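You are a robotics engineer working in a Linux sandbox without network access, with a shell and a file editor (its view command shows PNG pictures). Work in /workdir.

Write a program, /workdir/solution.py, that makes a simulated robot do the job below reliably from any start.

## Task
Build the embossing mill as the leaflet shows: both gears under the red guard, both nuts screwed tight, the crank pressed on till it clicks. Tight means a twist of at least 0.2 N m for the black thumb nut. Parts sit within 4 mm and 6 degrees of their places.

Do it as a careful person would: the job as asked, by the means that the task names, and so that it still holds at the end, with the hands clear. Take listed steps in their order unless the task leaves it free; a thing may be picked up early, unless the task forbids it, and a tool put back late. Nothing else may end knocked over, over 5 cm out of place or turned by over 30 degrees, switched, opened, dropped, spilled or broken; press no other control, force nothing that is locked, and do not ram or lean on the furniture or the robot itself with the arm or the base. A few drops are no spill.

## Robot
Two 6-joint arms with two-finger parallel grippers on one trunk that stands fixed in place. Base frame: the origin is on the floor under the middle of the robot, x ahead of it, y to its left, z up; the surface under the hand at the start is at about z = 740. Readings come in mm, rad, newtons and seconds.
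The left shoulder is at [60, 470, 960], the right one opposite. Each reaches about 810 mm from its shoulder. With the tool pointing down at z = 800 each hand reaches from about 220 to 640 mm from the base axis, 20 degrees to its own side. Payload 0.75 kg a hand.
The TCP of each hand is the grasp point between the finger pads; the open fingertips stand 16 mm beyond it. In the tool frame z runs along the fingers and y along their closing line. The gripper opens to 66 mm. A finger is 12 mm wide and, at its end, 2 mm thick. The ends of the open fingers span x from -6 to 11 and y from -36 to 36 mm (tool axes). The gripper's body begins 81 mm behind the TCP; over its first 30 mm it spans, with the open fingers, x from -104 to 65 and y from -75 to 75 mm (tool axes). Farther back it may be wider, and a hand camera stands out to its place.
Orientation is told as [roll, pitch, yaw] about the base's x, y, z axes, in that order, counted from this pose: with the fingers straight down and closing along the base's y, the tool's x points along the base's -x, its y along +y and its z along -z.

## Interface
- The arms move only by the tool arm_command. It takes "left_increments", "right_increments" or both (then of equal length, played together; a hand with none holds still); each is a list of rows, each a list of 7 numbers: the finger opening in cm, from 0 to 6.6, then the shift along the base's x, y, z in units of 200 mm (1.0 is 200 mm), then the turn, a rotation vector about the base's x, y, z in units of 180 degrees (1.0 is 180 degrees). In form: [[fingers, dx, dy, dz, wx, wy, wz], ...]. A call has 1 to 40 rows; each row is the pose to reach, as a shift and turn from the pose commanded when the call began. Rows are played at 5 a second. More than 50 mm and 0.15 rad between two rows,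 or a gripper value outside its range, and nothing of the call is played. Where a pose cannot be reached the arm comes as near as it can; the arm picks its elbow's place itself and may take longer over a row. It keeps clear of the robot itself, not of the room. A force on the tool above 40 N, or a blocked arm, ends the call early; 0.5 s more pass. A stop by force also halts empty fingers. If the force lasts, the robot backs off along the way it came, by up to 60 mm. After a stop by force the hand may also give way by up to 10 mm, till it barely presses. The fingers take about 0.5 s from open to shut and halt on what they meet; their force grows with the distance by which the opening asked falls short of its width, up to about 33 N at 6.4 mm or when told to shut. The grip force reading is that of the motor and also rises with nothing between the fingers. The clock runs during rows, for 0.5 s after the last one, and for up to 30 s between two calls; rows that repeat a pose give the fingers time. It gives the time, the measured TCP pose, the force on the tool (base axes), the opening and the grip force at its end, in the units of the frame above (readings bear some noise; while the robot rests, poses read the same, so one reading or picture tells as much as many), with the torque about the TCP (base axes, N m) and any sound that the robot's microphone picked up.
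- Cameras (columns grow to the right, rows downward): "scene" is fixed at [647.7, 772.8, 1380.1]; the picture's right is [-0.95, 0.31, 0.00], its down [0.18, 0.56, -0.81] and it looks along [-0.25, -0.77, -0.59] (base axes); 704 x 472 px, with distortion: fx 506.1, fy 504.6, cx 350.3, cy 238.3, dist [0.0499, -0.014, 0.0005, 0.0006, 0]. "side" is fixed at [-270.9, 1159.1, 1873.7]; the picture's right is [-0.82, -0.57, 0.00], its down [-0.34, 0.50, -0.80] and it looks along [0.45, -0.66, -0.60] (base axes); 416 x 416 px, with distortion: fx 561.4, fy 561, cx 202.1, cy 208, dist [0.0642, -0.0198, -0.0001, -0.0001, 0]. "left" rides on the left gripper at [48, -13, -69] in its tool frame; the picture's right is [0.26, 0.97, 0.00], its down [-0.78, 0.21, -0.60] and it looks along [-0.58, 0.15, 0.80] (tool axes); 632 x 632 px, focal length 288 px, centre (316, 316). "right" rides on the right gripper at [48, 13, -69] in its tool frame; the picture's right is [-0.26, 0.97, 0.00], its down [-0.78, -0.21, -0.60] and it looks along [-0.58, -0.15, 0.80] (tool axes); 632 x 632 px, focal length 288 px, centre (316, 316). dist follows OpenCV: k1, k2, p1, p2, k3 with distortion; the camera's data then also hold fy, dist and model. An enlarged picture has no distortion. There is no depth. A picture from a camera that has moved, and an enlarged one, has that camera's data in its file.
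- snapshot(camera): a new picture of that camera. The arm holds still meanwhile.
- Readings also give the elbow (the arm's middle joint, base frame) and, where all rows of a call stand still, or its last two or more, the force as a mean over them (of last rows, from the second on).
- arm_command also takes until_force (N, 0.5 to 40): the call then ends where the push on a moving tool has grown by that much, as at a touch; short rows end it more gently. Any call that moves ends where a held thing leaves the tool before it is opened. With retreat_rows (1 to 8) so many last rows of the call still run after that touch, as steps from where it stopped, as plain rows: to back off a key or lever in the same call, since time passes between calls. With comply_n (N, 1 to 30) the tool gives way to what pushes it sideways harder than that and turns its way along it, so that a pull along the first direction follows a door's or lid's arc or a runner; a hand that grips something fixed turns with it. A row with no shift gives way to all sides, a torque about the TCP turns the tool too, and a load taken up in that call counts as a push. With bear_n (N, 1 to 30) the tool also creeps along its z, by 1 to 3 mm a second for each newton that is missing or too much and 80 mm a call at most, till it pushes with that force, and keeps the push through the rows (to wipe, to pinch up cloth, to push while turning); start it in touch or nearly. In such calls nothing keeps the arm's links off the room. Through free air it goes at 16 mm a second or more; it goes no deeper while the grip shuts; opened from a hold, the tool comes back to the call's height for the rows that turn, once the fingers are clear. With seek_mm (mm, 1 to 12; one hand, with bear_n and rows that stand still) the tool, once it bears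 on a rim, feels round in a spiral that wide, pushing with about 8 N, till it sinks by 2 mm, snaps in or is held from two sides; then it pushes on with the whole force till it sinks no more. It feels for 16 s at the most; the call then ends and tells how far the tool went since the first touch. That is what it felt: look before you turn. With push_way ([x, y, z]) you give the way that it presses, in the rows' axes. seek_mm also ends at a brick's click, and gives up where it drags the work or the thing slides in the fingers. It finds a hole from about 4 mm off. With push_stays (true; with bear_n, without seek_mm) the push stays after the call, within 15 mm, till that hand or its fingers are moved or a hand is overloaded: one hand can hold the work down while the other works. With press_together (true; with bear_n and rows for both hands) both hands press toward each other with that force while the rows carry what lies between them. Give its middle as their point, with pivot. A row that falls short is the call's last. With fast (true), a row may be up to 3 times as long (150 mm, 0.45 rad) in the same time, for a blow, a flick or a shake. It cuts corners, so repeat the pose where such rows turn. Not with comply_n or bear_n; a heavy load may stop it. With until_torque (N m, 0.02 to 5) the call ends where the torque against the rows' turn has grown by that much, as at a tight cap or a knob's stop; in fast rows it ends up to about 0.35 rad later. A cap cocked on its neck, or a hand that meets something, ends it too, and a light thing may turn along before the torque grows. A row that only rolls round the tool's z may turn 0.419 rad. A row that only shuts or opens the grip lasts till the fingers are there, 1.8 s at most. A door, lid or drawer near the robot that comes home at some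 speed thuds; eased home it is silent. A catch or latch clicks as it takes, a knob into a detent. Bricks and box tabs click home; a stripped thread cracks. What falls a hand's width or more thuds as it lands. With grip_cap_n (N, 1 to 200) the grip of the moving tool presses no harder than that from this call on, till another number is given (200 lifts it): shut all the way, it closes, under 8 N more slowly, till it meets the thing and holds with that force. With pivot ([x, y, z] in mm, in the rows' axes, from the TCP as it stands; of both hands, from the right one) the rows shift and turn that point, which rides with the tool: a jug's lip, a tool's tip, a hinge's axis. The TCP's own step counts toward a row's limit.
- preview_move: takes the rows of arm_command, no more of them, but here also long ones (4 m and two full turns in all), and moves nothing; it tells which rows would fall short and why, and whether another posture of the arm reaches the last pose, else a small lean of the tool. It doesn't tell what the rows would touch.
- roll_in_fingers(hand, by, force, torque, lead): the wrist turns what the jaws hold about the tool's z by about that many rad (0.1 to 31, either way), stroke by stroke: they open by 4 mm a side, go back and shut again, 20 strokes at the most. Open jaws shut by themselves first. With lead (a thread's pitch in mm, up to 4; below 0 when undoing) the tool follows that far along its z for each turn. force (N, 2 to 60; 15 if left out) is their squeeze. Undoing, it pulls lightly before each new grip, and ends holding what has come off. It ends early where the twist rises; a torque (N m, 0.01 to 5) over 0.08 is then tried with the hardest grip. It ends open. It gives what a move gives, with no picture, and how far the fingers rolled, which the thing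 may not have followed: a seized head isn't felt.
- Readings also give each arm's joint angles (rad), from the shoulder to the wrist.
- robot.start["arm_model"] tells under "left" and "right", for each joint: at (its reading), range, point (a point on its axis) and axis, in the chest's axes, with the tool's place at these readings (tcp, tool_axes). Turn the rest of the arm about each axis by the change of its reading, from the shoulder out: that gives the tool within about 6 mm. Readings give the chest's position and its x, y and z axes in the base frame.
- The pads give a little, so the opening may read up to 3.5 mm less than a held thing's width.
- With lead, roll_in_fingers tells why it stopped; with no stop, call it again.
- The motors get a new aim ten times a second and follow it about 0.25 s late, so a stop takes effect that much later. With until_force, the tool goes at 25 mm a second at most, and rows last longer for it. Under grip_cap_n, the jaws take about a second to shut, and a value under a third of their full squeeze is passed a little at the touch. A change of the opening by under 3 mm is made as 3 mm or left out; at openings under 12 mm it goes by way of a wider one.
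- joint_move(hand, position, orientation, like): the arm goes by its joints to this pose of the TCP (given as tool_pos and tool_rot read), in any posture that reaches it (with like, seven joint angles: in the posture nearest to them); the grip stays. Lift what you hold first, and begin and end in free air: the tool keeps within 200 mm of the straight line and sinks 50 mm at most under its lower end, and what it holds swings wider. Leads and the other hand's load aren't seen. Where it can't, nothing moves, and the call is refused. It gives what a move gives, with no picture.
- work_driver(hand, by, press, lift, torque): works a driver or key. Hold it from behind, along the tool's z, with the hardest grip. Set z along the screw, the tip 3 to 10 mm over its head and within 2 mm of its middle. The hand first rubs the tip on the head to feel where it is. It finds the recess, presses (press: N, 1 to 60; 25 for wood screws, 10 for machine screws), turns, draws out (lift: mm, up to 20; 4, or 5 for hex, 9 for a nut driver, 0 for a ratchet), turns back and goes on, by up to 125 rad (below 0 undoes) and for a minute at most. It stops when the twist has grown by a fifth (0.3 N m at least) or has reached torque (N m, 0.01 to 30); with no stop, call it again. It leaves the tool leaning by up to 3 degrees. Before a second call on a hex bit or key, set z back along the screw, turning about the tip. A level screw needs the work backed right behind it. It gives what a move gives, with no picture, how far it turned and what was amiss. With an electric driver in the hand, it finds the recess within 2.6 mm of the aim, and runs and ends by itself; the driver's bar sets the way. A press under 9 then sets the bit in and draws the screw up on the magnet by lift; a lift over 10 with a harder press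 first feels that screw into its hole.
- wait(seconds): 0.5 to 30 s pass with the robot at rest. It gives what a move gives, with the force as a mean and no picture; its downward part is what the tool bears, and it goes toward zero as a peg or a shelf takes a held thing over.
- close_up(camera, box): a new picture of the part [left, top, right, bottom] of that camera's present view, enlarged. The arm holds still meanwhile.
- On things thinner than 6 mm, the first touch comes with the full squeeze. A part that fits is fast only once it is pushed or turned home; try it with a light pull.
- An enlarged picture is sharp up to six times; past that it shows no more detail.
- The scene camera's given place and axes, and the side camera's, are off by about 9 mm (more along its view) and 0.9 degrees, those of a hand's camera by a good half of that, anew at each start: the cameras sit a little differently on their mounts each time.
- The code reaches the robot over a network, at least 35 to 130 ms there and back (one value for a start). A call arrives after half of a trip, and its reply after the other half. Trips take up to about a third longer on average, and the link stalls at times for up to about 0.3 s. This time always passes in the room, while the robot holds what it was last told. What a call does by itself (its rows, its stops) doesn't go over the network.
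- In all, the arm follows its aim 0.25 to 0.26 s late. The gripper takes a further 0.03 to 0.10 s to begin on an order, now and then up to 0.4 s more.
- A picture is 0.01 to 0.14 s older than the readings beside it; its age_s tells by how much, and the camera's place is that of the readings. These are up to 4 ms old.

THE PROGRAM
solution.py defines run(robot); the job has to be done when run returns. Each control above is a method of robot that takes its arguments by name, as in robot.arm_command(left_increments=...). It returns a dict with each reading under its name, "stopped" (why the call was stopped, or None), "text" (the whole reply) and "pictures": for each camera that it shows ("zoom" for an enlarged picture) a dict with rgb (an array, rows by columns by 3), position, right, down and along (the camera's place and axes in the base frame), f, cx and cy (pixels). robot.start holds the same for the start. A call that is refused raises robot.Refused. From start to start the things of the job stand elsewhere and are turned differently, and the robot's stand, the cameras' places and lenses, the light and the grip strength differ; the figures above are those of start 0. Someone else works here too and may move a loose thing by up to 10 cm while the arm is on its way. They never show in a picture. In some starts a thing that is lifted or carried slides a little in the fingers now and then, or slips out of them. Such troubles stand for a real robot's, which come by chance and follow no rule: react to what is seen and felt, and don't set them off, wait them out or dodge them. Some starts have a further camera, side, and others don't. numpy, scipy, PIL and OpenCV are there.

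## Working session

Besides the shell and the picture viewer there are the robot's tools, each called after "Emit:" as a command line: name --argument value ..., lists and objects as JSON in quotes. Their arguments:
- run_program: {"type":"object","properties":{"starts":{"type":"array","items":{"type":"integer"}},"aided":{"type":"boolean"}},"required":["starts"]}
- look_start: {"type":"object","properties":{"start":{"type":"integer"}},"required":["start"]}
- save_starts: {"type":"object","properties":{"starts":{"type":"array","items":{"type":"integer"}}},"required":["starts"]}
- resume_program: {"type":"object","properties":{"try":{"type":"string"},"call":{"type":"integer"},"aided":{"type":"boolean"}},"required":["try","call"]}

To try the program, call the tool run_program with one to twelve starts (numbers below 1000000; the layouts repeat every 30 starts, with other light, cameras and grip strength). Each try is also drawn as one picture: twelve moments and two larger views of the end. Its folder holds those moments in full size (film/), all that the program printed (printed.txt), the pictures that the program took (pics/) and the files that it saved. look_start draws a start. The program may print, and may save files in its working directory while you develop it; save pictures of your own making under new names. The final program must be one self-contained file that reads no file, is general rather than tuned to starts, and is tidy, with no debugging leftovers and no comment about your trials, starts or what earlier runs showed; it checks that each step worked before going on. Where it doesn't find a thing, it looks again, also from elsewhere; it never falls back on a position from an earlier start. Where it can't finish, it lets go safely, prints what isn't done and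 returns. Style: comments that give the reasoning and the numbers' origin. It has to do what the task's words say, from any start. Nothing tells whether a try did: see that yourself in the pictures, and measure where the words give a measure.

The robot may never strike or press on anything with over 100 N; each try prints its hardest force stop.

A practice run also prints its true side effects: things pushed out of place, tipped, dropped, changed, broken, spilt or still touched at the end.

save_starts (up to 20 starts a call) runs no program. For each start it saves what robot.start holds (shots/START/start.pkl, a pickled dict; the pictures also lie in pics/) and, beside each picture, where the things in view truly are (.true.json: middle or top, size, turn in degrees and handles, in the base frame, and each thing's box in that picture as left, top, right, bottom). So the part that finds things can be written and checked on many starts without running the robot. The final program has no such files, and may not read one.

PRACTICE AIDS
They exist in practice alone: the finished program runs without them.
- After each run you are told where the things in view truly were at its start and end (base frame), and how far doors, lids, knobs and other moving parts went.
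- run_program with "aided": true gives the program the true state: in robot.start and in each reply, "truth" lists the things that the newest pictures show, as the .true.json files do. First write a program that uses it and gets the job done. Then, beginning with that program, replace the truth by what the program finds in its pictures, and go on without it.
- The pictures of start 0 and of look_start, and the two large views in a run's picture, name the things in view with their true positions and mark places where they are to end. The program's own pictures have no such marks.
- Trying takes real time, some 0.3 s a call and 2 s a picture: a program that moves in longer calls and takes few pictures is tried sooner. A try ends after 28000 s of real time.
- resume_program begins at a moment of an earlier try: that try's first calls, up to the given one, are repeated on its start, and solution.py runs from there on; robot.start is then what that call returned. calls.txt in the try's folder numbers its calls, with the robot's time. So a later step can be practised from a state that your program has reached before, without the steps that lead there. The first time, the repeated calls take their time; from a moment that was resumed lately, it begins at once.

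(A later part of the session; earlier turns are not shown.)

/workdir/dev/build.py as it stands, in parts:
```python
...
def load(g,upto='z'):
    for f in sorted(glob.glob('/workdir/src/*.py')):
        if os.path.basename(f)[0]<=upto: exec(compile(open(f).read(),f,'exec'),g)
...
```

Emit:
run_program --starts '[600,604,607,611,613,616,620,623,624,628]'

```text
start 600: the program ran to its end; ended at 1211 s after 784 calls; force stops 1, the hardest at 40 N; side effects: none; picture: runs/046_start600/film.png
truly, at the start (base frame, mm): mill base middle [494.0, 2.0, 798.0], turned -119.0 degrees; bronze bearing middle [295.0, 151.0, 747.0], turned -53.0 degrees; bronze bearing middle [556.0, 299.0, 755.0], turned 61.0 degrees; black spacer bearing middle [460.0, 300.0, 763.0], turned -48.0 degrees; black spacer bearing middle [553.0, 247.0, 763.0], turned 152.0 degrees; white top bearing middle [343.0, 201.0, 749.0], turned -89.0 degrees; white top bearing middle [636.0, 158.0, 757.0], turned -129.0 degrees; plain steel roller middle [427.0, -254.0, 769.0], turned 165.0 degrees; engraved brass roller middle [489.0, -280.0, 769.0], turned 165.0 degrees; top plate middle [578.0, -285.0, 760.0], turned -105.0 degrees; feed table middle [632.0, 356.0, 778.0], turned -89.0 degrees; feed table middle [633.0, 261.0, 778.0], turned -89.0 degrees; gear guard middle [562.0, 371.0, 797.0], turned 109.0 degrees; black thumb nut middle [447.0, 395.0, 755.0], turned -108.0 degrees; black thumb nut middle [585.0, 157.0, 755.0], turned -58.0 degrees; crank middle [543.0, -411.0, 758.0], turned -15.0 degrees
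truly, at the end (base frame, mm): mill base middle [314.0, 40.0, 798.0], turned -90.0 degrees; bronze bearing middle [315.0, -14.0, 783.0], turned 90.0 degrees; bronze bearing middle [315.0, 74.0, 783.0], turned 90.0 degrees; black spacer bearing middle [315.0, 74.0, 805.0], turned -90.0 degrees; black spacer bearing middle [315.0, -14.0, 805.0], turned -90.0 degrees; white top bearing middle [315.0, -14.0, 830.0], turned -90.0 degrees; white top bearing middle [314.0, 74.0, 830.0], turned -90.0 degrees; plain steel roller middle [315.0, 37.0, 790.0], turned 0.0 degrees; engraved brass roller middle [314.0, 28.0, 821.0], turned -180.0 degrees; top plate middle [315.0, 30.0, 844.0], turned -89.0 degrees; feed table middle [365.0, 30.0, 775.0], turned 90.0 degrees; feed table middle [264.0, 30.0, 775.0], turned -90.0 degrees; gear guard middle [314.0, 97.0, 794.0], turned -90.0 degrees; black thumb nut middle [333.0, -14.0, 855.0], turned -70.0 degrees; black thumb nut middle [296.0, 74.0, 855.0], turned -48.0 degrees; crank middle [316.0, -57.0, 797.0], turned 0.0 degrees
The embossing mill is built.

start 604: the program ran to its end; ended at 1692 s after 1062 calls; force stops 0; side effects: none; picture: runs/046_start604/film.png
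truly, at the start (base frame, mm): mill base middle [470.0, -26.0, 798.0], turned -65.0 degrees; bronze bearing middle [432.0, 142.0, 755.0], turned -48.0 degrees; bronze bearing middle [513.0, 125.0, 752.0], turned 146.0 degrees; black spacer bearing middle [387.0, 188.0, 750.0], turned 50.0 degrees; black spacer bearing middle [528.0, 402.0, 760.0], turned -47.0 degrees; white top bearing middle [466.0, 248.0, 757.0], turned -37.0 degrees; white top bearing middle [543.0, 316.0, 757.0], turned -55.0 degrees; plain steel roller middle [456.0, -251.0, 769.0], turned 179.0 degrees; engraved brass roller middle [523.0, -261.0, 769.0], turned 179.0 degrees; top plate middle [611.0, -244.0, 760.0], turned -91.0 degrees; feed table middle [727.0, 284.0, 760.0], turned 11.0 degrees; feed table middle [580.0, 235.0, 778.0], turned -83.0 degrees; gear guard middle [687.0, 214.0, 754.0], turned 155.0 degrees; black thumb nut middle [465.0, 375.0, 755.0], turned 130.0 degrees; black thumb nut middle [490.0, 191.0, 755.0], turned -48.0 degrees; crank middle [608.0, -374.0, 758.0], turned -1.0 degrees
truly, at the end (base frame, mm): mill base middle [320.0, 31.0, 798.0], turned -88.0 degrees; bronze bearing middle [321.0, -23.0, 783.0], turned -88.0 degrees; bronze bearing middle [319.0, 65.0, 783.0], turned 92.0 degrees; black spacer bearing middle [319.0, 65.0, 805.0], turned 92.0 degrees; black spacer bearing middle [321.0, -23.0, 805.0], turned -88.0 degrees; white top bearing middle [319.0, 65.0, 830.0], turned -88.0 degrees; white top bearing middle [321.0, -24.0, 830.0], turned -88.0 degrees; plain steel roller middle [320.0, 26.0, 790.0], turned 2.0 degrees; engraved brass roller middle [320.0, 19.0, 821.0], turned 2.0 degrees; top plate middle [320.0, 21.0, 844.0], turned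 -88.0 degrees; feed table middle [270.0, 19.0, 775.0], turned 92.0 degrees; feed table middle [370.0, 23.0, 775.0], turned 92.0 degrees; gear guard middle [318.0, 87.0, 794.0], turned -88.0 degrees; black thumb nut middle [339.0, -23.0, 855.0], turned -167.0 degrees; black thumb nut middle [301.0, 64.0, 855.0], turned -43.0 degrees; crank middle [323.0, -66.0, 797.0], turned 4.0 degrees
Setback (bronze): it does not show in the fingers.
Setback (guard): it is not where it was.
Setback (guard): it is not where it was.
Setback (guard): it is not where it was.
Setback (table): there is no room for the fingers.
The embossing mill is built.

start 607: the program ran to its end; ended at 1382 s after 857 calls; force stops 1, the hardest at 40 N; side effects: none; picture: runs/046_start607/film.png
truly, at the start (base frame, mm): mill base middle [554.0, 9.0, 798.0], turned 146.0 degrees; bronze bearing middle [316.0, 127.0, 747.0], turned 70.0 degrees; bronze bearing middle [542.0, 323.0, 755.0], turned -77.0 degrees; black spacer bearing middle [461.0, 186.0, 763.0], turned 142.0 degrees; black spacer bearing middle [552.0, 403.0, 760.0], turned 37.0 degrees; white top bearing middle [482.0, 311.0, 757.0], turned 3.0 degrees; white top bearing middle [571.0, 193.0, 757.0], turned -179.0 degrees; plain steel roller middle [467.0, -241.0, 769.0], turned 172.0 degrees; engraved brass roller middle [532.0, -259.0, 769.0], turned 172.0 degrees; top plate middle [621.0, -251.0, 760.0], turned -98.0 degrees; feed table middle [725.0, 364.0, 755.0], turned 81.0 degrees; feed table middle [677.0, 295.0, 778.0], turned 173.0 degrees; gear guard middle [640.0, 169.0, 797.0], turned -88.0 degrees; black thumb nut middle [484.0, 386.0, 755.0], turned -141.0 degrees; black thumb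 nut middle [591.0, 348.0, 755.0], turned 19.0 degrees; crank middle [603.0, -381.0, 758.0], turned -8.0 degrees
truly, at the end (base frame, mm): mill base middle [321.0, 60.0, 798.0], turned -83.0 degrees; bronze bearing middle [327.0, 7.0, 783.0], turned -83.0 degrees; bronze bearing middle [317.0, 94.0, 783.0], turned -83.0 degrees; black spacer bearing middle [327.0, 7.0, 805.0], turned 97.0 degrees; black spacer bearing middle [317.0, 94.0, 805.0], turned 97.0 degrees; white top bearing middle [327.0, 7.0, 830.0], turned 97.0 degrees; white top bearing middle [317.0, 94.0, 830.0], turned -83.0 degrees; plain steel roller middle [321.0, 55.0, 790.0], turned 7.0 degrees; engraved brass roller middle [322.0, 48.0, 821.0], turned -173.0 degrees; top plate middle [322.0, 51.0, 844.0], turned -83.0 degrees; feed table middle [272.0, 44.0, 775.0], turned -83.0 degrees; feed table middle [372.0, 57.0, 775.0], turned 97.0 degrees; gear guard middle [314.0, 116.0, 794.0], turned -83.0 degrees; black thumb nut middle [345.0, 9.0, 855.0], turned -104.0 degrees; black thumb nut middle [299.0, 92.0, 855.0], turned -6.0 degrees; crank middle [333.0, -36.0, 797.0], turned 7.0 degrees
The embossing mill is built.

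start 611: the program ran to its end; ended at 1651 s after 1010 calls; force stops 0; side effects: none; picture: runs/046_start611/film.png
truly, at the start (base frame, mm): mill base middle [553.0, -4.0, 798.0], turned -108.0 degrees; bronze bearing middle [322.0, 133.0, 747.0], turned -94.0 degrees; bronze bearing middle [552.0, 156.0, 755.0], turned -127.0 degrees; black spacer bearing middle [450.0, 127.0, 760.0], turned -23.0 degrees; black spacer bearing middle [575.0, 343.0, 763.0], turned -124.0 degrees; white top bearing middle [435.0, 251.0, 757.0], turned 69.0 degrees; white top bearing middle [563.0, 415.0, 750.0], turned -55.0 degrees; plain steel roller middle [464.0, -258.0, 769.0], turned 172.0 degrees; engraved brass roller middle [529.0, -277.0, 769.0], turned 172.0 degrees; top plate middle [619.0, -270.0, 760.0], turned -98.0 degrees; feed table middle [673.0, 375.0, 778.0], turned 66.0 degrees; feed table middle [603.0, 246.0, 778.0], turned -163.0 degrees; gear guard middle [707.0, 235.0, 749.0], turned -109.0 degrees; black thumb nut middle [440.0, 206.0, 755.0], turned 105.0 degrees; black thumb nut middle [531.0, 240.0, 755.0], turned -81.0 degrees; crank middle [599.0, -400.0, 758.0], turned -8.0 degrees
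truly, at the end (base frame, mm): mill base middle [321.0, 45.0, 798.0], turned -87.0 degrees; bronze bearing middle [324.0, -9.0, 783.0], turned -87.0 degrees; bronze bearing middle [319.0, 80.0, 783.0], turned -87.0 degrees; black spacer bearing middle [319.0, 80.0, 805.0], turned 93.0 degrees; black spacer bearing middle [324.0, -8.0, 805.0], turned -87.0 degrees; white top bearing middle [324.0, -9.0, 830.0], turned 93.0 degrees; white top bearing middle [319.0, 80.0, 830.0], turned 93.0 degrees; plain steel roller middle [321.0, 42.0, 790.0], turned 3.0 degrees; engraved brass roller middle [321.0, 33.0, 821.0], turned -177.0 degrees; top plate middle [321.0, 35.0, 844.0], turned -87.0 degrees; feed table middle [371.0, 38.0, 775.0], turned 93.0 degrees; feed table middle [271.0, 33.0, 775.0], turned -87.0 degrees; gear guard middle [317.0, 102.0, 794.0], turned -87.0 degrees; black thumb nut middle [342.0, -7.0, 855.0], turned -163.0 degrees; black thumb nut middle [301.0, 78.0, 855.0], turned -112.0 degrees; crank middle [327.0, -51.0, 797.0], turned 4.0 degrees
Setback (base): it is not where it was.
The embossing mill is built.

start 613: the program ran to its end; ended at 1285 s after 825 calls; force stops 0; side effects: none; picture: runs/046_start613/film.png
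truly, at the start (base frame, mm): mill base middle [541.0, -10.0, 798.0], turned -118.0 degrees; bronze bearing middle [458.0, 290.0, 755.0], turned -59.0 degrees; bronze bearing middle [553.0, 380.0, 755.0], turned 15.0 degrees; black spacer bearing middle [374.0, 143.0, 755.0], turned 74.0 degrees; black spacer bearing middle [562.0, 198.0, 763.0], turned -174.0 degrees; white top bearing middle [404.0, 212.0, 754.0], turned 85.0 degrees; white top bearing middle [518.0, 216.0, 757.0], turned -113.0 degrees; plain steel roller middle [430.0, -258.0, 769.0], turned -175.0 degrees; engraved brass roller middle [497.0, -261.0, 769.0], turned -175.0 degrees; top plate middle [582.0, -235.0, 760.0], turned -85.0 degrees; feed table middle [525.0, 294.0, 778.0], turned 1.0 degrees; feed table middle [661.0, 276.0, 778.0], turned -88.0 degrees; gear guard middle [627.0, 122.0, 754.0], turned 68.0 degrees; black thumb nut middle [465.0, 338.0, 755.0], turned -142.0 degrees; black thumb nut middle [598.0, 350.0, 755.0], turned -43.0 degrees; crank middle [593.0, -365.0, 758.0], turned 5.0 degrees
truly, at the end (base frame, mm): mill base middle [327.0, 41.0, 798.0], turned -90.0 degrees; bronze bearing middle [328.0, 75.0, 783.0], turned -90.0 degrees; bronze bearing middle [327.0, -13.0, 783.0], turned 90.0 degrees; black spacer bearing middle [327.0, -13.0, 805.0], turned -90.0 degrees; black spacer bearing middle [328.0, 75.0, 805.0], turned 90.0 degrees; white top bearing middle [328.0, 75.0, 830.0], turned 90.0 degrees; white top bearing middle [327.0, -13.0, 830.0], turned -90.0 degrees; plain steel roller middle [328.0, 38.0, 790.0], turned 0.0 degrees; engraved brass roller middle [327.0, 29.0, 821.0], turned 180.0 degrees; top plate middle [328.0, 31.0, 844.0],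 turned -90.0 degrees; feed table middle [377.0, 31.0, 775.0], turned -90.0 degrees; feed table middle [277.0, 31.0, 775.0], turned -89.0 degrees; gear guard middle [328.0, 97.0, 794.0], turned -90.0 degrees; black thumb nut middle [345.0, -13.0, 855.0], turned -66.0 degrees; black thumb nut middle [309.0, 75.0, 855.0], turned -38.0 degrees; crank middle [325.0, -56.0, 797.0], turned 179.0 degrees
The embossing mill is built.

start 616: the program ran to its end; ended at 5132 s after 3543 calls; force stops 2, the hardest at 40 N; side effects: none; picture: runs/046_start616/film.png
truly, at the start (base frame, mm): mill base middle [454.0, -20.0, 798.0], turned -173.0 degrees; bronze bearing middle [436.0, 143.0, 755.0], turned 15.0 degrees; bronze bearing middle [577.0, 203.0, 755.0], turned 67.0 degrees; black spacer bearing middle [317.0, 168.0, 755.0], turned -155.0 degrees; black spacer bearing middle [540.0, 272.0, 763.0], turned 155.0 degrees; white top bearing middle [449.0, 336.0, 757.0], turned 129.0 degrees; white top bearing middle [561.0, 328.0, 757.0], turned -121.0 degrees; plain steel roller middle [465.0, -227.0, 769.0], turned 172.0 degrees; engraved brass roller middle [530.0, -246.0, 769.0], turned 172.0 degrees; top plate middle [619.0, -240.0, 760.0], turned -98.0 degrees; feed table middle [515.0, 453.0, 755.0], turned -21.0 degrees; feed table middle [669.0, 352.0, 778.0], turned -140.0 degrees; gear guard middle [590.0, 155.0, 765.0], turned -103.0 degrees; black thumb nut middle [341.0, 234.0, 747.0], turned 40.0 degrees; black thumb nut middle [580.0, 126.0, 751.0], turned 134.0 degrees; crank middle [599.0, -369.0, 758.0], turned -8.0 degrees
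truly, at the end (base frame, mm): mill base middle [323.0, 14.0, 798.0], turned -84.0 degrees; bronze bearing middle [329.0, -40.0, 783.0], turned 96.0 degrees; bronze bearing middle [320.0, 48.0, 783.0], turned 96.0 degrees; black spacer bearing middle [319.0, 48.0, 805.0], turned -84.0 degrees; black spacer bearing middle [329.0, -40.0, 805.0], turned -84.0 degrees; white top bearing middle [319.0, 48.0, 830.0], turned 96.0 degrees; white top bearing middle [329.0, -40.0, 830.0], turned -84.0 degrees; plain steel roller middle [324.0, 10.0, 790.0], turned 6.0 degrees; engraved brass roller middle [324.0, 2.0, 821.0], turned 6.0 degrees; top plate middle [324.0, 4.0, 844.0], turned -84.0 degrees; feed table middle [275.0, -2.0, 775.0], turned 96.0 degrees; feed table middle [374.0, 10.0, 775.0], turned -84.0 degrees; gear guard middle [318.0, 70.0, 794.0], turned -84.0 degrees; black thumb nut middle [347.0, -38.0, 855.0], turned 108.0 degrees; black thumb nut middle [302.0, 46.0, 855.0], turned -118.0 degrees; crank middle [293.0, -53.0, 762.0], turned -56.0 degrees
Setback (plate): the arm was stopped on its way.
Setback (nut): out of reach.
Setback (nut): the nut is not on its stud.
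Setback (nut): the fingers did not close on it.
Setback (nut): it is not where it was.
Setback (crank): it does not sit in its place.
Setback (crank): there is no room for the fingers.
Setback (crank): the arm was stopped on its way.
Setback (crank): the part was not found.
Setback (crank): the part was not found.
Setback (crank): the part was not found.
Setback (crank): it is not where it was.
Setback (crank): the part was not found.
Setback (crank): the part was not found.
Setback (crank): the part was not found.
Setback (crank): the part was not found.
Setback (crank): it is not where it was.
Setback (crank): it is not where it was.
Setback (crank): the part was not found.
Setback (crank): it is not where it was.
Setback (crank): the part was not found.
Setback (crank): the part was not found.
Setback (crank): the part was not found.
Setback (crank): the part was not found.
Setback (crank): no grip reaches the part.
Setback (crank): the part was not found.
Setback (crank): the part was not found.
Setback (crank): the part was not found.
Setback (crank): the part was not found.
Setback (crank): the part was not found.
Setback (crank): the part was not found.
Setback (crank): the part was not found.
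Setback (crank): it is not where it was.
Setback (crank): the part was not found.
Stopped, because the part was not found. Not done: crank.

start 620: the program ran to its end; ended at 1568 s after 1026 calls; force stops 0; side effects: none; picture: runs/046_start620/film.png
truly, at the start (base frame, mm): mill base middle [452.0, -113.0, 798.0], turned -107.0 degrees; bronze bearing middle [400.0, 97.0, 755.0], turned 127.0 degrees; bronze bearing middle [601.0, 26.0, 753.0], turned 169.0 degrees; black spacer bearing middle [433.0, 288.0, 763.0], turned -179.0 degrees; black spacer bearing middle [561.0, 68.0, 763.0], turned 96.0 degrees; white top bearing middle [462.0, 223.0, 757.0], turned -172.0 degrees; white top bearing middle [503.0, 147.0, 757.0], turned -110.0 degrees; plain steel roller middle [436.0, -354.0, 769.0], turned -179.0 degrees; engraved brass roller middle [503.0, -361.0, 769.0], turned -179.0 degrees; top plate middle [590.0, -340.0, 760.0], turned -89.0 degrees; feed table middle [574.0, 290.0, 778.0], turned 57.0 degrees; feed table middle [591.0, 187.0, 778.0], turned -29.0 degrees; gear guard middle [401.0, 52.0, 757.0], turned -142.0 degrees; black thumb nut middle [316.0, 81.0, 747.0], turned 140.0 degrees; black thumb nut middle [504.0, 296.0, 755.0], turned 80.0 degrees; crank middle [592.0, -471.0, 758.0], turned 1.0 degrees
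truly, at the end (base frame, mm): mill base middle [305.0, 21.0, 798.0], turned -87.0 degrees; bronze bearing middle [308.0, -33.0, 783.0], turned 93.0 degrees; bronze bearing middle [304.0, 55.0, 783.0], turned 93.0 degrees; black spacer bearing middle [303.0, 55.0, 805.0], turned -87.0 degrees; black spacer bearing middle [308.0, -34.0, 805.0], turned 93.0 degrees; white top bearing middle [303.0, 55.0, 830.0], turned -87.0 degrees; white top bearing middle [308.0, -34.0, 830.0], turned -87.0 degrees; plain steel roller middle [306.0, 17.0, 790.0], turned 3.0 degrees; top plate middle [306.0, 11.0, 844.0], turned -87.0 degrees; feed table middle [256.0, 8.0, 775.0], turned -87.0 degrees; feed table middle [356.0, 13.0, 775.0], turned 93.0 degrees; gear guard middle [302.0, 77.0, 794.0], turned -86.0 degrees; black thumb nut middle [326.0, -32.0, 855.0], turned -101.0 degrees; black thumb nut middle [285.0, 53.0, 855.0], turned 34.0 degrees; crank middle [311.0, -76.0, 797.0], turned 4.0 degrees; mill roller board middle [532.0, -391.0, 756.0], turned -89.0 degrees
Setback (bronze): it is not where it was.
Setback (spacer): it is not where it was.
Setback (white): it is not where it was.
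Setback (nut): it is not where it was.
Setback (table): it is not where it was.
Setback (table): it is not where it was.
The embossing mill is built.

start 623: the program ran to its end; ended at 1713 s after 1039 calls; force stops 0; side effects: none; picture: runs/046_start623/film.png
truly, at the start (base frame, mm): mill base middle [550.0, -10.0, 798.0], turned 170.0 degrees; bronze bearing middle [415.0, 141.0, 755.0], turned 66.0 degrees; bronze bearing middle [548.0, 213.0, 755.0], turned -91.0 degrees; black spacer bearing middle [354.0, 131.0, 755.0], turned -4.0 degrees; black spacer bearing middle [558.0, 163.0, 763.0], turned 159.0 degrees; white top bearing middle [482.0, 123.0, 754.0], turned 35.0 degrees; white top bearing middle [695.0, 370.0, 750.0], turned -31.0 degrees; plain steel roller middle [442.0, -282.0, 769.0], turned 175.0 degrees; engraved brass roller middle [508.0, -297.0, 769.0], turned 175.0 degrees; top plate middle [597.0, -286.0, 760.0], turned -95.0 degrees; feed table middle [603.0, 382.0, 778.0], turned 83.0 degrees; feed table middle [598.0, 283.0, 778.0], turned -105.0 degrees; gear guard middle [733.0, 329.0, 765.0], turned 79.0 degrees; black thumb nut middle [437.0, 405.0, 749.0], turned -167.0 degrees; black thumb nut middle [628.0, 196.0, 755.0], turned 88.0 degrees; crank middle [584.0, -416.0, 758.0], turned -5.0 degrees
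truly, at the end (base frame, mm): mill base middle [323.0, 60.0, 798.0], turned -89.0 degrees; bronze bearing middle [324.0, 6.0, 783.0], turned 91.0 degrees; bronze bearing middle [323.0, 94.0, 783.0], turned 91.0 degrees; black spacer bearing middle [324.0, 6.0, 805.0], turned 90.0 degrees; black spacer bearing middle [323.0, 95.0, 805.0], turned 90.0 degrees; white top bearing middle [324.0, 6.0, 830.0], turned 91.0 degrees; white top bearing middle [323.0, 95.0, 830.0], turned 91.0 degrees; plain steel roller middle [324.0, 55.0, 790.0], turned 0.0 degrees; engraved brass roller middle [323.0, 48.0, 821.0], turned 0.0 degrees; top plate middle [324.0, 50.0, 844.0], turned -89.0 degrees; feed table middle [273.0, 50.0, 775.0], turned 90.0 degrees; feed table middle [373.0, 50.0, 775.0], turned 91.0 degrees; gear guard middle [323.0, 116.0, 794.0], turned -89.0 degrees; black thumb nut middle [342.0, 6.0, 855.0], turned -132.0 degrees; black thumb nut middle [305.0, 94.0, 855.0], turned -166.0 degrees; crank middle [325.0, -37.0, 797.0], turned 1.0 degrees
Setback (guard): it is not where it was.
Setback (guard): it is not where it was.
Setback (guard): it is not where it was.
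Setback (guard): it is not where it was.
Setback (guard): it is not where it was.
Setback (guard): it is not where it was.
Setback (guard): it is not where it was.
Setback (crank): it is not where it was.
The embossing mill is built.

start 624: the program ran to its end; ended at 1409 s after 870 calls; force stops 1, the hardest at 40 N; side effects: none; picture: runs/046_start624/film.png
truly, at the start (base frame, mm): mill base middle [489.0, -21.0, 798.0], turned -164.0 degrees; bronze bearing middle [293.0, 220.0, 747.0], turned -120.0 degrees; bronze bearing middle [556.0, 170.0, 755.0], turned -53.0 degrees; black spacer bearing middle [443.0, 171.0, 763.0], turned 82.0 degrees; black spacer bearing middle [500.0, 275.0, 763.0], turned 165.0 degrees; white top bearing middle [443.0, 374.0, 757.0], turned 53.0 degrees; white top bearing middle [602.0, 168.0, 757.0], turned 16.0 degrees; plain steel roller middle [450.0, -279.0, 769.0], turned -176.0 degrees; engraved brass roller middle [517.0, -283.0, 769.0], turned -176.0 degrees; top plate middle [603.0, -258.0, 760.0], turned -86.0 degrees; feed table middle [632.0, 350.0, 778.0], turned -90.0 degrees; feed table middle [632.0, 255.0, 778.0], turned -90.0 degrees; gear guard middle [565.0, 327.0, 797.0], turned 31.0 degrees; black thumb nut middle [368.0, 183.0, 747.0], turned 159.0 degrees; black thumb nut middle [678.0, 159.0, 751.0], turned 160.0 degrees; crank middle [612.0, -388.0, 758.0], turned 4.0 degrees
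truly, at the end (base frame, mm): mill base middle [321.0, 29.0, 798.0], turned -86.0 degrees; bronze bearing middle [325.0, -25.0, 783.0], turned 94.0 degrees; bronze bearing middle [319.0, 63.0, 783.0], turned 94.0 degrees; black spacer bearing middle [325.0, -25.0, 805.0], turned -86.0 degrees; black spacer bearing middle [319.0, 63.0, 805.0], turned -86.0 degrees; white top bearing middle [325.0, -25.0, 830.0], turned 94.0 degrees; white top bearing middle [319.0, 63.0, 830.0], turned -86.0 degrees; plain steel roller middle [322.0, 24.0, 790.0], turned -176.0 degrees; engraved brass roller middle [322.0, 16.0, 821.0], turned -176.0 degrees; top plate middle [322.0, 19.0, 844.0], turned -85.0 degrees; feed table middle [372.0, 22.0, 775.0], turned 94.0 degrees; feed table middle [272.0, 15.0, 775.0], turned -85.0 degrees; gear guard middle [317.0, 85.0, 794.0], turned -86.0 degrees; black thumb nut middle [343.0, -24.0, 855.0], turned -115.0 degrees; black thumb nut middle [301.0, 61.0, 855.0], turned -24.0 degrees; crank middle [327.0, -68.0, 797.0], turned -176.0 degrees
Setback (nut): it is not where it was.
The embossing mill is built.

start 628: the program ran to its end; ended at 1634 s after 1058 calls; force stops 1, the hardest at 40 N; side effects: none; picture: runs/046_start628/film.png
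truly, at the start (base frame, mm): mill base middle [423.0, -4.0, 798.0], turned 146.0 degrees; bronze bearing middle [302.0, 161.0, 747.0], turned 14.0 degrees; bronze bearing middle [498.0, 212.0, 755.0], turned 21.0 degrees; black spacer bearing middle [428.0, 416.0, 750.0], turned -66.0 degrees; black spacer bearing middle [514.0, 314.0, 763.0], turned 139.0 degrees; white top bearing middle [418.0, 194.0, 757.0], turned -17.0 degrees; white top bearing middle [544.0, 363.0, 757.0], turned -78.0 degrees; plain steel roller middle [406.0, -276.0, 769.0], turned 178.0 degrees; engraved brass roller middle [473.0, -287.0, 769.0], turned 178.0 degrees; top plate middle [561.0, -272.0, 760.0], turned -92.0 degrees; feed table middle [672.0, 341.0, 760.0], turned -18.0 degrees; feed table middle [670.0, 242.0, 760.0], turned -154.0 degrees; gear guard middle [444.0, 304.0, 797.0], turned 111.0 degrees; black thumb nut middle [370.0, 143.0, 755.0], turned 155.0 degrees; black thumb nut middle [608.0, 128.0, 751.0], turned 20.0 degrees; crank middle [555.0, -402.0, 758.0], turned -2.0 degrees
truly, at the end (base frame, mm): mill base middle [327.0, 0.0, 798.0], turned -84.0 degrees; bronze bearing middle [333.0, -54.0, 783.0], turned -84.0 degrees; bronze bearing middle [323.0, 34.0, 783.0], turned 96.0 degrees; black spacer bearing middle [323.0, 34.0, 805.0], turned -84.0 degrees; black spacer bearing middle [333.0, -54.0, 805.0], turned -84.0 degrees; white top bearing middle [333.0, -53.0, 830.0], turned -84.0 degrees; white top bearing middle [323.0, 34.0, 830.0], turned -84.0 degrees; plain steel roller middle [328.0, -4.0, 790.0], turned -174.0 degrees; engraved brass roller middle [328.0, -12.0, 821.0], turned -174.0 degrees; top plate middle [328.0, -10.0, 844.0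], turned -84.0 degrees; feed table middle [378.0, -5.0, 775.0], turned 96.0 degrees; feed table middle [279.0, -16.0, 775.0], turned 96.0 degrees; gear guard middle [321.0, 56.0, 794.0], turned -83.0 degrees; black thumb nut middle [351.0, -51.0, 855.0], turned -66.0 degrees; black thumb nut middle [306.0, 32.0, 855.0], turned -155.0 degrees; crank middle [336.0, -96.0, 797.0], turned -174.0 degrees
Setback (nut): it slipped out of the fingers.
Setback (nut): it is not where it was.
Setback (table): it is not where it was.
The embossing mill is built.
```

```bash
cd /workdir; ls runs/046_start616 runs/046_start616/film; ls runs/046_start616/pics | wc -l; wc -l runs/046_start616/calls.txt; ls -la --time-style=full-iso runs/046_*/film.png | awk '{print $7,$9}'
```

```text
runs/046_start616:
calls.txt
film
film.png
pics
printed.txt
solution.py

runs/046_start616/film:
00_0s.png
01_140s.png
02_304s.png
03_532s.png
04_821s.png
05_1250s.png
06_1807s.png
07_2230s.png
08_2744s.png
09_3554s.png
10_4372s.png
11_5132s.png
3496
3543 runs/046_start616/calls.txt
00:00:00.000000000 runs/046_start600/film.png
00:00:00.000000000 runs/046_start604/film.png
00:00:00.000000000 runs/046_start607/film.png
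00:00:00.000000000 runs/046_start611/film.png
00:00:00.000000000 runs/046_start613/film.png
00:00:00.000000000 runs/046_start616/film.png
00:00:00.000000000 runs/046_start620/film.png
00:00:00.000000000 runs/046_start623/film.png
00:00:00.000000000 runs/046_start624/film.png
00:00:00.000000000 runs/046_start628/film.png
```

View /workdir/runs/046_start616/film.png

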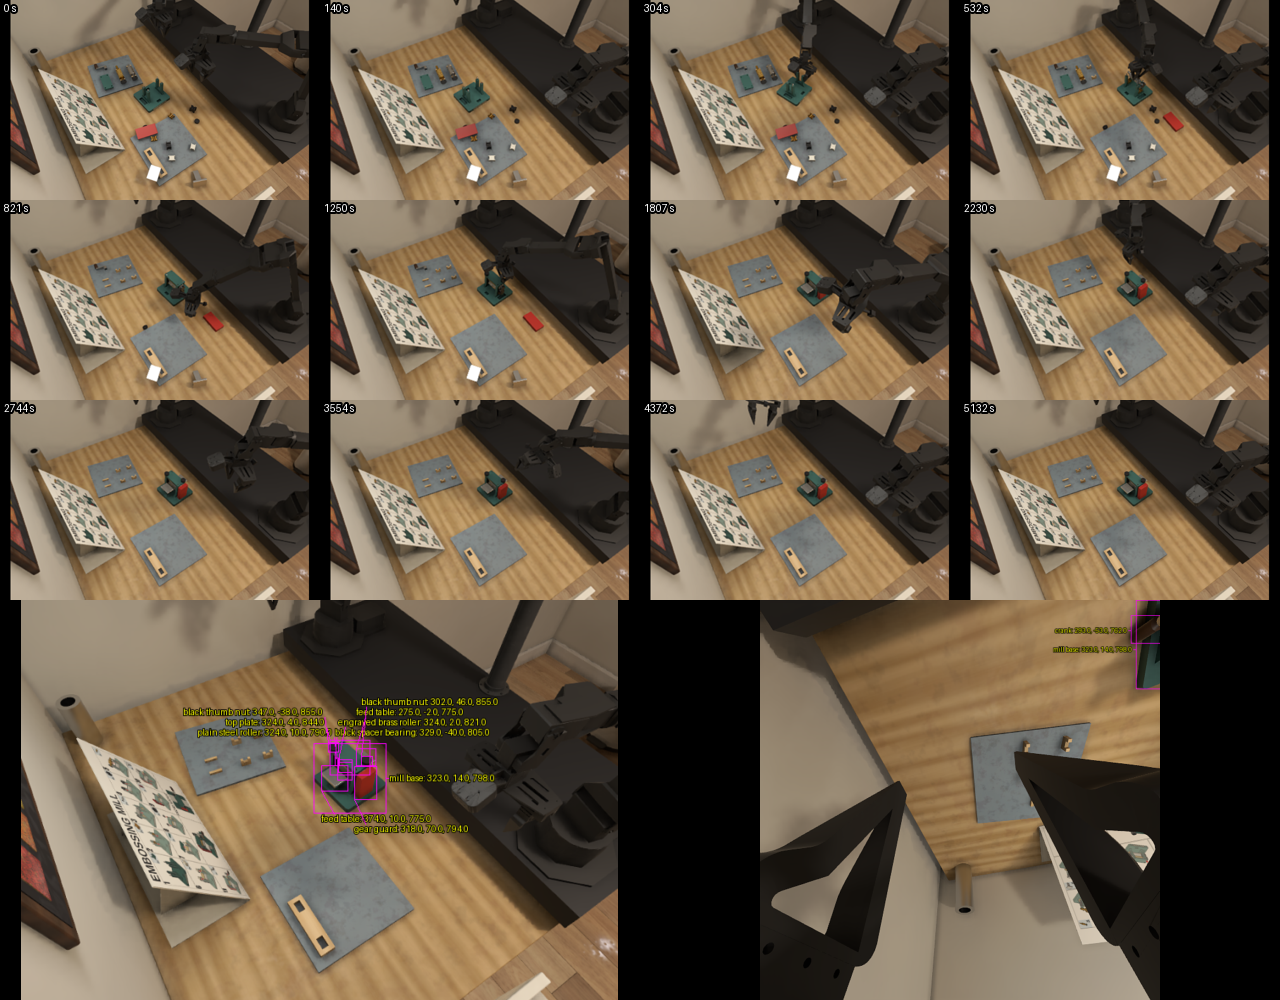

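```bash
cd /workdir/runs/046_start616 && awk '$2>1790 && $2<1990' calls.txt | awk '{printf "%s:%s:%s ", $1,int($2),substr($4,1,5)}' | fold -w 200; echo; ls pics | sed -n '1100,1104p'
```

```text
1143:1791:arm_c 1144:1792:joint 1145:1794:arm_c 1146:1794:snaps 1147:1797:arm_c 1148:1798:snaps 1149:1800:arm_c 1150:1800:snaps 1151:1800:close 1152:1802:arm_c 1153:1802:snaps 1154:1807:arm_c 1155:180
7:snaps 1156:1809:arm_c 1157:1809:snaps 1158:1811:arm_c 1159:1812:joint 1160:1814:arm_c 1161:1814:snaps 1162:1815:close 1163:1818:arm_c 1164:1818:snaps 1165:1818:close 1166:1822:arm_c 1167:1822:snaps 
1168:1822:close 1169:1825:arm_c 1170:1825:snaps 1171:1825:close 1172:1829:arm_c 1173:1829:snaps 1174:1829:close 1175:1829:close 1176:1835:arm_c 1177:1835:snaps 1178:1836:close 1179:1841:arm_c 1180:184
1:snaps 1181:1841:close 1182:1844:arm_c 1183:1845:snaps 1184:1846:arm_c 1185:1847:snaps 1186:1847:close 1187:1851:arm_c 1188:1851:snaps 1189:1854:arm_c 1190:1855:snaps 1191:1858:arm_c 1192:1858:snaps 
1193:1860:arm_c 1194:1860:snaps 1195:1863:arm_c 1196:1863:snaps 1197:1866:arm_c 1198:1866:snaps 1199:1866:close 1200:1868:arm_c 1201:1868:snaps 1202:1873:arm_c 1203:1873:snaps 1204:1876:arm_c 1205:187
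6:snaps 1206:1876:close 1207:1879:arm_c 1208:1880:joint 1209:1882:arm_c 1210:1882:snaps 1211:1883:close 1212:1886:arm_c 1213:1886:snaps 1214:1889:arm_c 1215:1890:snaps 1216:1892:arm_c 1217:1892:snaps 
1218:1892:close 1219:1894:arm_c 1220:1895:joint 1221:1897:arm_c 1222:1898:snaps 1223:1898:close 1224:1903:arm_c 1225:1904:snaps 1226:1904:close 1227:1909:arm_c 1228:1909:joint 1229:1912:arm_c 1230:191
2:snaps 1231:1915:arm_c 1232:1915:snaps 1233:1915:close 1234:1918:arm_c 1235:1918:snaps 1236:1919:close 1237:1922:arm_c 1238:1922:snaps 1239:1925:arm_c 1240:1925:snaps 1241:1925:close 1242:1927:arm_c 
1243:1927:snaps 1244:1932:arm_c 1245:1932:snaps 1246:1934:arm_c 1247:1934:snaps 1248:1935:close 1249:1935:close 1250:1938:arm_c 1251:1938:joint 1252:1941:arm_c 1253:1941:snaps 1254:1941:close 1255:194
4:arm_c 1256:1944:snaps 1257:1945:close 1258:1949:arm_c 1259:1949:snaps 1260:1951:arm_c 1261:1951:snaps 1262:1951:close 1263:1955:arm_c 1264:1955:snaps 1265:1955:close 1266:1961:arm_c 1267:1961:snaps 
1268:1961:close 1269:1966:arm_c 1270:1967:joint 1271:1969:arm_c 1272:1969:snaps 1273:1973:arm_c 1274:1973:snaps 1275:1973:close 1276:1973:close 1277:1977:arm_c 1278:1977:snaps 1279:1978:close 1280:198
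1:arm_c 1281:1981:snaps 1282:1983:arm_c 1283:1984:snaps 1284:1987:arm_c 1285:1987:snaps 
1867_right.png
1868_zoom.json
1868_zoom.png
1869_zoom.json
1869_zoom.png
```

```bash
cd /workdir/runs/046_start616 && awk '$2>1560 && $2<1790' calls.txt | awk '{printf "%s:%s:%s ", $1,int($2),substr($4,1,2)}' | fold -w 200; echo; python3 - <<'EOF'
import glob,json,cv2,numpy as np,re
fs=sorted(glob.glob('pics/*.png'),key=lambda f:int(re.findall(r'\d+',f)[0]))
print(fs[:3],len(fs)); print(json.load(open(fs[400][:-3]+'json')))
EOF
```

```text
975:1561:ar 976:1564:ar 977:1566:ar 978:1566:cl 979:1568:ar 980:1568:cl 981:1570:ar 982:1570:cl 983:1571:ar 984:1571:cl 985:1573:ar 986:1574:ar 987:1574:cl 988:1574:cl 989:1576:ar 990:1576:cl 991:1577
:cl 992:1579:ar 993:1580:cl 994:1580:cl 995:1582:ar 996:1583:jo 997:1586:ar 998:1586:cl 999:1587:jo 1000:1589:ar 1001:1589:sn 1002:1593:ar 1003:1593:sn 1004:1596:ar 1005:1597:jo 1006:1599:ar 1007:1600
:sn 1008:1600:cl 1009:1603:ar 1010:1604:jo 1011:1607:ar 1012:1607:sn 1013:1609:ar 1014:1609:sn 1015:1613:ar 1016:1613:sn 1017:1615:ar 1018:1615:sn 1019:1615:cl 1020:1618:ar 1021:1619:jo 1022:1622:ar 1
023:1622:sn 1024:1622:cl 1025:1625:ar 1026:1625:sn 1027:1625:cl 1028:1630:ar 1029:1630:sn 1030:1633:ar 1031:1633:sn 1032:1633:cl 1033:1636:ar 1034:1636:sn 1035:1637:cl 1036:1641:ar 1037:1641:sn 1038:1
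641:cl 1039:1645:ar 1040:1645:sn 1041:1645:cl 1042:1645:cl 1043:1647:ar 1044:1647:sn 1045:1647:cl 1046:1648:cl 1047:1654:ar 1048:1655:sn 1049:1657:ar 1050:1657:sn 1051:1657:cl 1052:1660:ar 1053:1661:j
o 1054:1664:ar 1055:1664:sn 1056:1666:ar 1057:1666:sn 1058:1670:ar 1059:1670:sn 1060:1672:ar 1061:1672:sn 1062:1672:cl 1063:1676:ar 1064:1676:sn 1065:1679:ar 1066:1680:jo 1067:1682:ar 1068:1683:sn 106
9:1683:cl 1070:1687:ar 1071:1687:sn 1072:1687:cl 1073:1691:ar 1074:1691:sn 1075:1695:ar 1076:1695:sn 1077:1695:cl 1078:1698:ar 1079:1698:sn 1080:1700:ar 1081:1700:sn 1082:1704:ar 1083:1704:sn 1084:170
9:ar 1085:1709:cl 1086:1710:jo 1087:1711:ar 1088:1714:ar 1089:1714:cl 1090:1716:ar 1091:1716:cl 1092:1718:ar 1093:1720:ar 1094:1721:ar 1095:1722:cl 1096:1724:ar 1097:1725:jo 1098:1726:ar 1099:1728:ar 
1100:1730:ar 1101:1730:sn 1102:1730:cl 1103:1732:ar 1104:1733:jo 1105:1736:ar 1106:1736:sn 1107:1736:cl 1108:1742:ar 1109:1743:jo 1110:1746:ar 1111:1746:sn 1112:1746:cl 1113:1750:ar 1114:1750:sn 1115:
1750:cl 1116:1754:ar 1117:1754:sn 1118:1758:ar 1119:1758:sn 1120:1760:ar 1121:1760:sn 1122:1760:cl 1123:1763:ar 1124:1764:jo 1125:1767:ar 1126:1767:sn 1127:1767:cl 1128:1770:ar 1129:1770:sn 1130:1774:
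ar 1131:1774:sn 1132:1776:ar 1133:1776:sn 1134:1776:cl 1135:1779:ar 1136:1779:sn 1137:1779:cl 1138:1783:ar 1139:1784:jo 1140:1787:ar 1141:1787:sn 1142:1787:cl 
['pics/000_scene.png', 'pics/000_left.png', 'pics/000_right.png'] 1748
{'position': [457.1, 197.2, 1175.2], 'right': [-0.8882, -0.3363, -0.313], 'down': [-0.4144, 0.8804, 0.2302], 'along': [0.1981, 0.3342, -0.9215], 'f': 288.4, 'cx': 316.0, 'cy': 316.0, 'age_s': 0.035}
```

```bash
cd /workdir/runs/046_start616 && ls pics | grep png | grep -E "^(9[3-9][0-9]|100[0-9])_" | tr '\n' ' '; awk '$1>=935 && $1<=975' calls.txt | awk '{printf "%s:%s:%s ", $1,int($2),substr($4,1,2)}'; python3 - <<'EOF'
import glob,cv2,numpy as np,re
fs=[f for f in sorted(glob.glob('pics/*.png'),key=lambda f:int(re.findall(r'\d+',f)[0])) if 955<=int(re.findall(r'\d+',f)[0])<=1008]
ims=[]
for f in fs[-30:]:
    im=cv2.resize(cv2.imread(f),(260,260)); cv2.putText(im,f[5:-4],(4,18),0,0.6,(0,255,255),2); ims.append(im)
while len(ims)%6: ims.append(np.zeros_like(ims[0]))
cv2.imwrite('/tmp/sheet616.png',np.vstack([np.hstack(ims[i:i+6]) for i in range(0,len(ims),6)]))
EOF
```

```text
1003_zoom.png 1005_zoom.png 1007_zoom.png 933_zoom.png 935_zoom.png 937_zoom.png 941_zoom.png 943_zoom.png 948_zoom.png 950_zoom.png 952_zoom.png 958_zoom.png 960_zoom.png 961_zoom.png 963_zoom.png 965_zoom.png 967_zoom.png 969_zoom.png 971_zoom.png 973_zoom.png 976_zoom.png 977_zoom.png 981_zoom.png 983_zoom.png 988_zoom.png 990_zoom.png 991_zoom.png 993_zoom.png 997_zoom.png 999_zoom.png 935:1503:ar 936:1503:cl 937:1505:ar 938:1505:cl 939:1507:ar 940:1508:ar 941:1510:ar 942:1511:ar 943:1511:cl 944:1515:ar 945:1515:cl 946:1515:cl 947:1518:ar 948:1518:cl 949:1520:ar 950:1523:ar 951:1525:ar 952:1525:cl 953:1528:ar 954:1528:cl 955:1529:ar 956:1532:ar 957:1535:ar 958:1535:cl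 959:1537:ar 960:1537:cl 961:1539:ar 962:1540:cl 963:1541:ar 964:1544:ar 965:1547:ar 966:1547:cl 967:1549:ar 968:1549:cl 969:1551:ar 970:1554:ar 971:1556:ar 972:1556:cl 973:1559:ar 974:1559:cl 975:1561:ar 
```

View /tmp/sheet616.png

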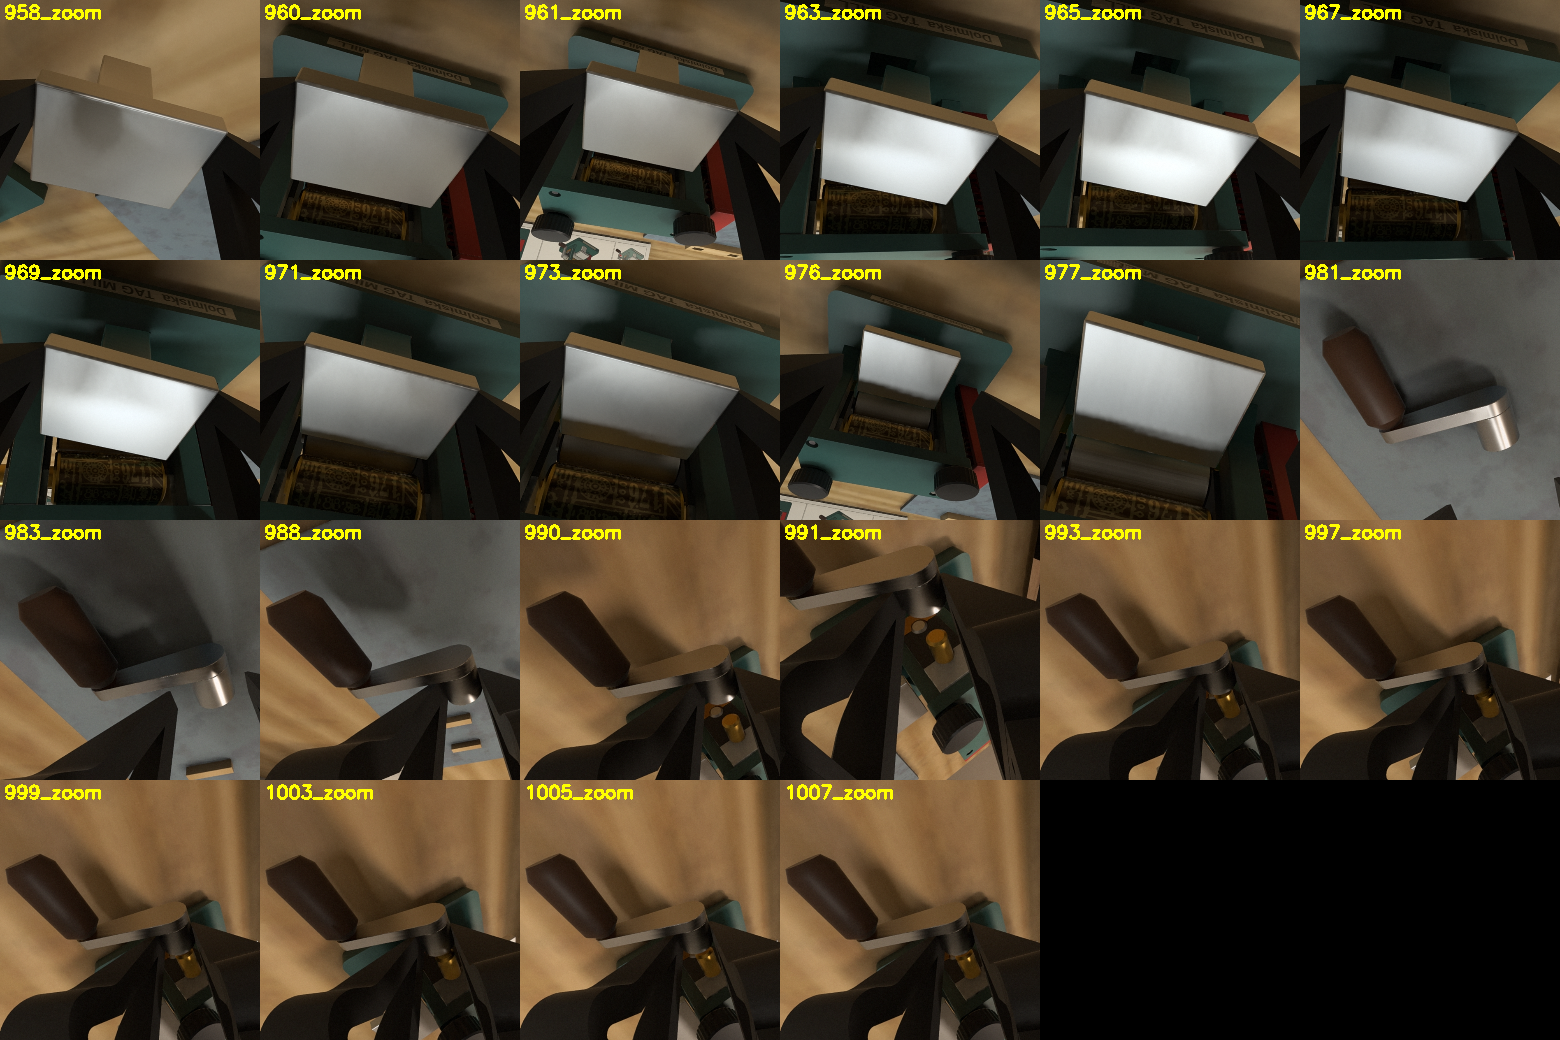

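```bash
cd /workdir/runs/046_start616 && python3 - <<'EOF'
import glob,cv2,numpy as np,re
fs=[f for f in sorted(glob.glob('pics/*.png'),key=lambda f:int(re.findall(r'\d+',f)[0])) if 1005<=int(re.findall(r'\d+',f)[0])]
ims=[]
for f in fs[:20]:
    im=cv2.resize(cv2.imread(f),(320,320)); im=(255*(im/255.)**0.6).astype(np.uint8); cv2.putText(im,f[5:-4],(4,18),0,0.6,(0,255,255),2); ims.append(im)
cv2.imwrite('/tmp/sheet616.png',np.vstack([np.hstack(ims[i:i+5]) for i in range(0,len(ims),5)]))
EOF
cd /workdir; grep -n "def let_go" -A32 src/l_hands.py | cut -d- -f2- | cut -c1-140; grep -n "crank" src/g_kinds.py | cut -c1-200
```

```text
256:    def let_go(self, arm, spare=7.0):
        thing, arm.held = arm.held, None
        thing.T, thing.cov = arm.tool() @ arm.hold, spread(2, 4)
        arm.grip(min(arm.gap + spare, FULL_GAP))

    def put_down(self, arm, place):
        """Aims 1.5 mm into the table, so that the part stands before it is let go."""
        thing = arm.held
        self.travel(arm, shifted(place, UP * 35) @ inv(arm.hold))
        self.see_held(arm)
        arm.follow(arm.line(shifted(place, UP * 8) @ inv(arm.hold)), hold=0)
        arm.follow(arm.line(shifted(place, -UP * 1.5) @ inv(arm.hold), 3.0))
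        self.let_go(arm, 10)
        self.withdraw(arm)
        thing.failed, thing.blocked = [], []
        self.check_place(arm, thing, 5, np.inf)

    def set_aside(self, arm, keep_free):
        """Puts down what the hand holds: on a free spot if that suits the grip, else where it was."""
        thing, others = arm.held, self.others(arm.held)
        places = lying_places(thing.kind, free_spots(self.arms, others + keep_free, thing.shape.radius))
        tools = np.reshape(places, (-1, 4, 4)) @ inv(arm.hold)
        costs = lifting(arm, tools)
        fitting = (places[k] for k in np.argsort(costs)
                   if costs[k] < np.inf and hand_clearance(tools[k], arm.gap + 10, others) > 0)
        self.put_down(arm, next(fitting, thing.origin))

    def set_down(self, arm):
        """Lowers what the hand holds right where it is, for when there is no way to a better place."""
        path = arm.line(shifted(arm.tool(), UP * (TABLE_Z - arm.tool()[2, 3])), 3.0)
        least = min(arm_clearance(arm, arm.q, self.things) - 1.5, -1)
        arm.follow(np.array([arm.q, *itertools.takewhile(lambda q: arm_clearance(arm, q, self.things) > least, path)]))
        arm.held.lost = True
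61:        self.least, self.clear = (0.35, 0.43) if name in ('steel', 'brass', 'crank') else (0.42, 0.55)
128:def crank():
131:    return Kind('crank', 0.6, across(X, X * 7.0, 20.0, 6.0, 35, 12) + knob, spins(X, 24), [Y, -Y], [Y, -Y])
153:    nut(), guard(), feed_table(), crank(),
205:            + [Seat('crank', (61, 0, brass), 12.0, 0.6, way=X, run=(-8, 10))])
```

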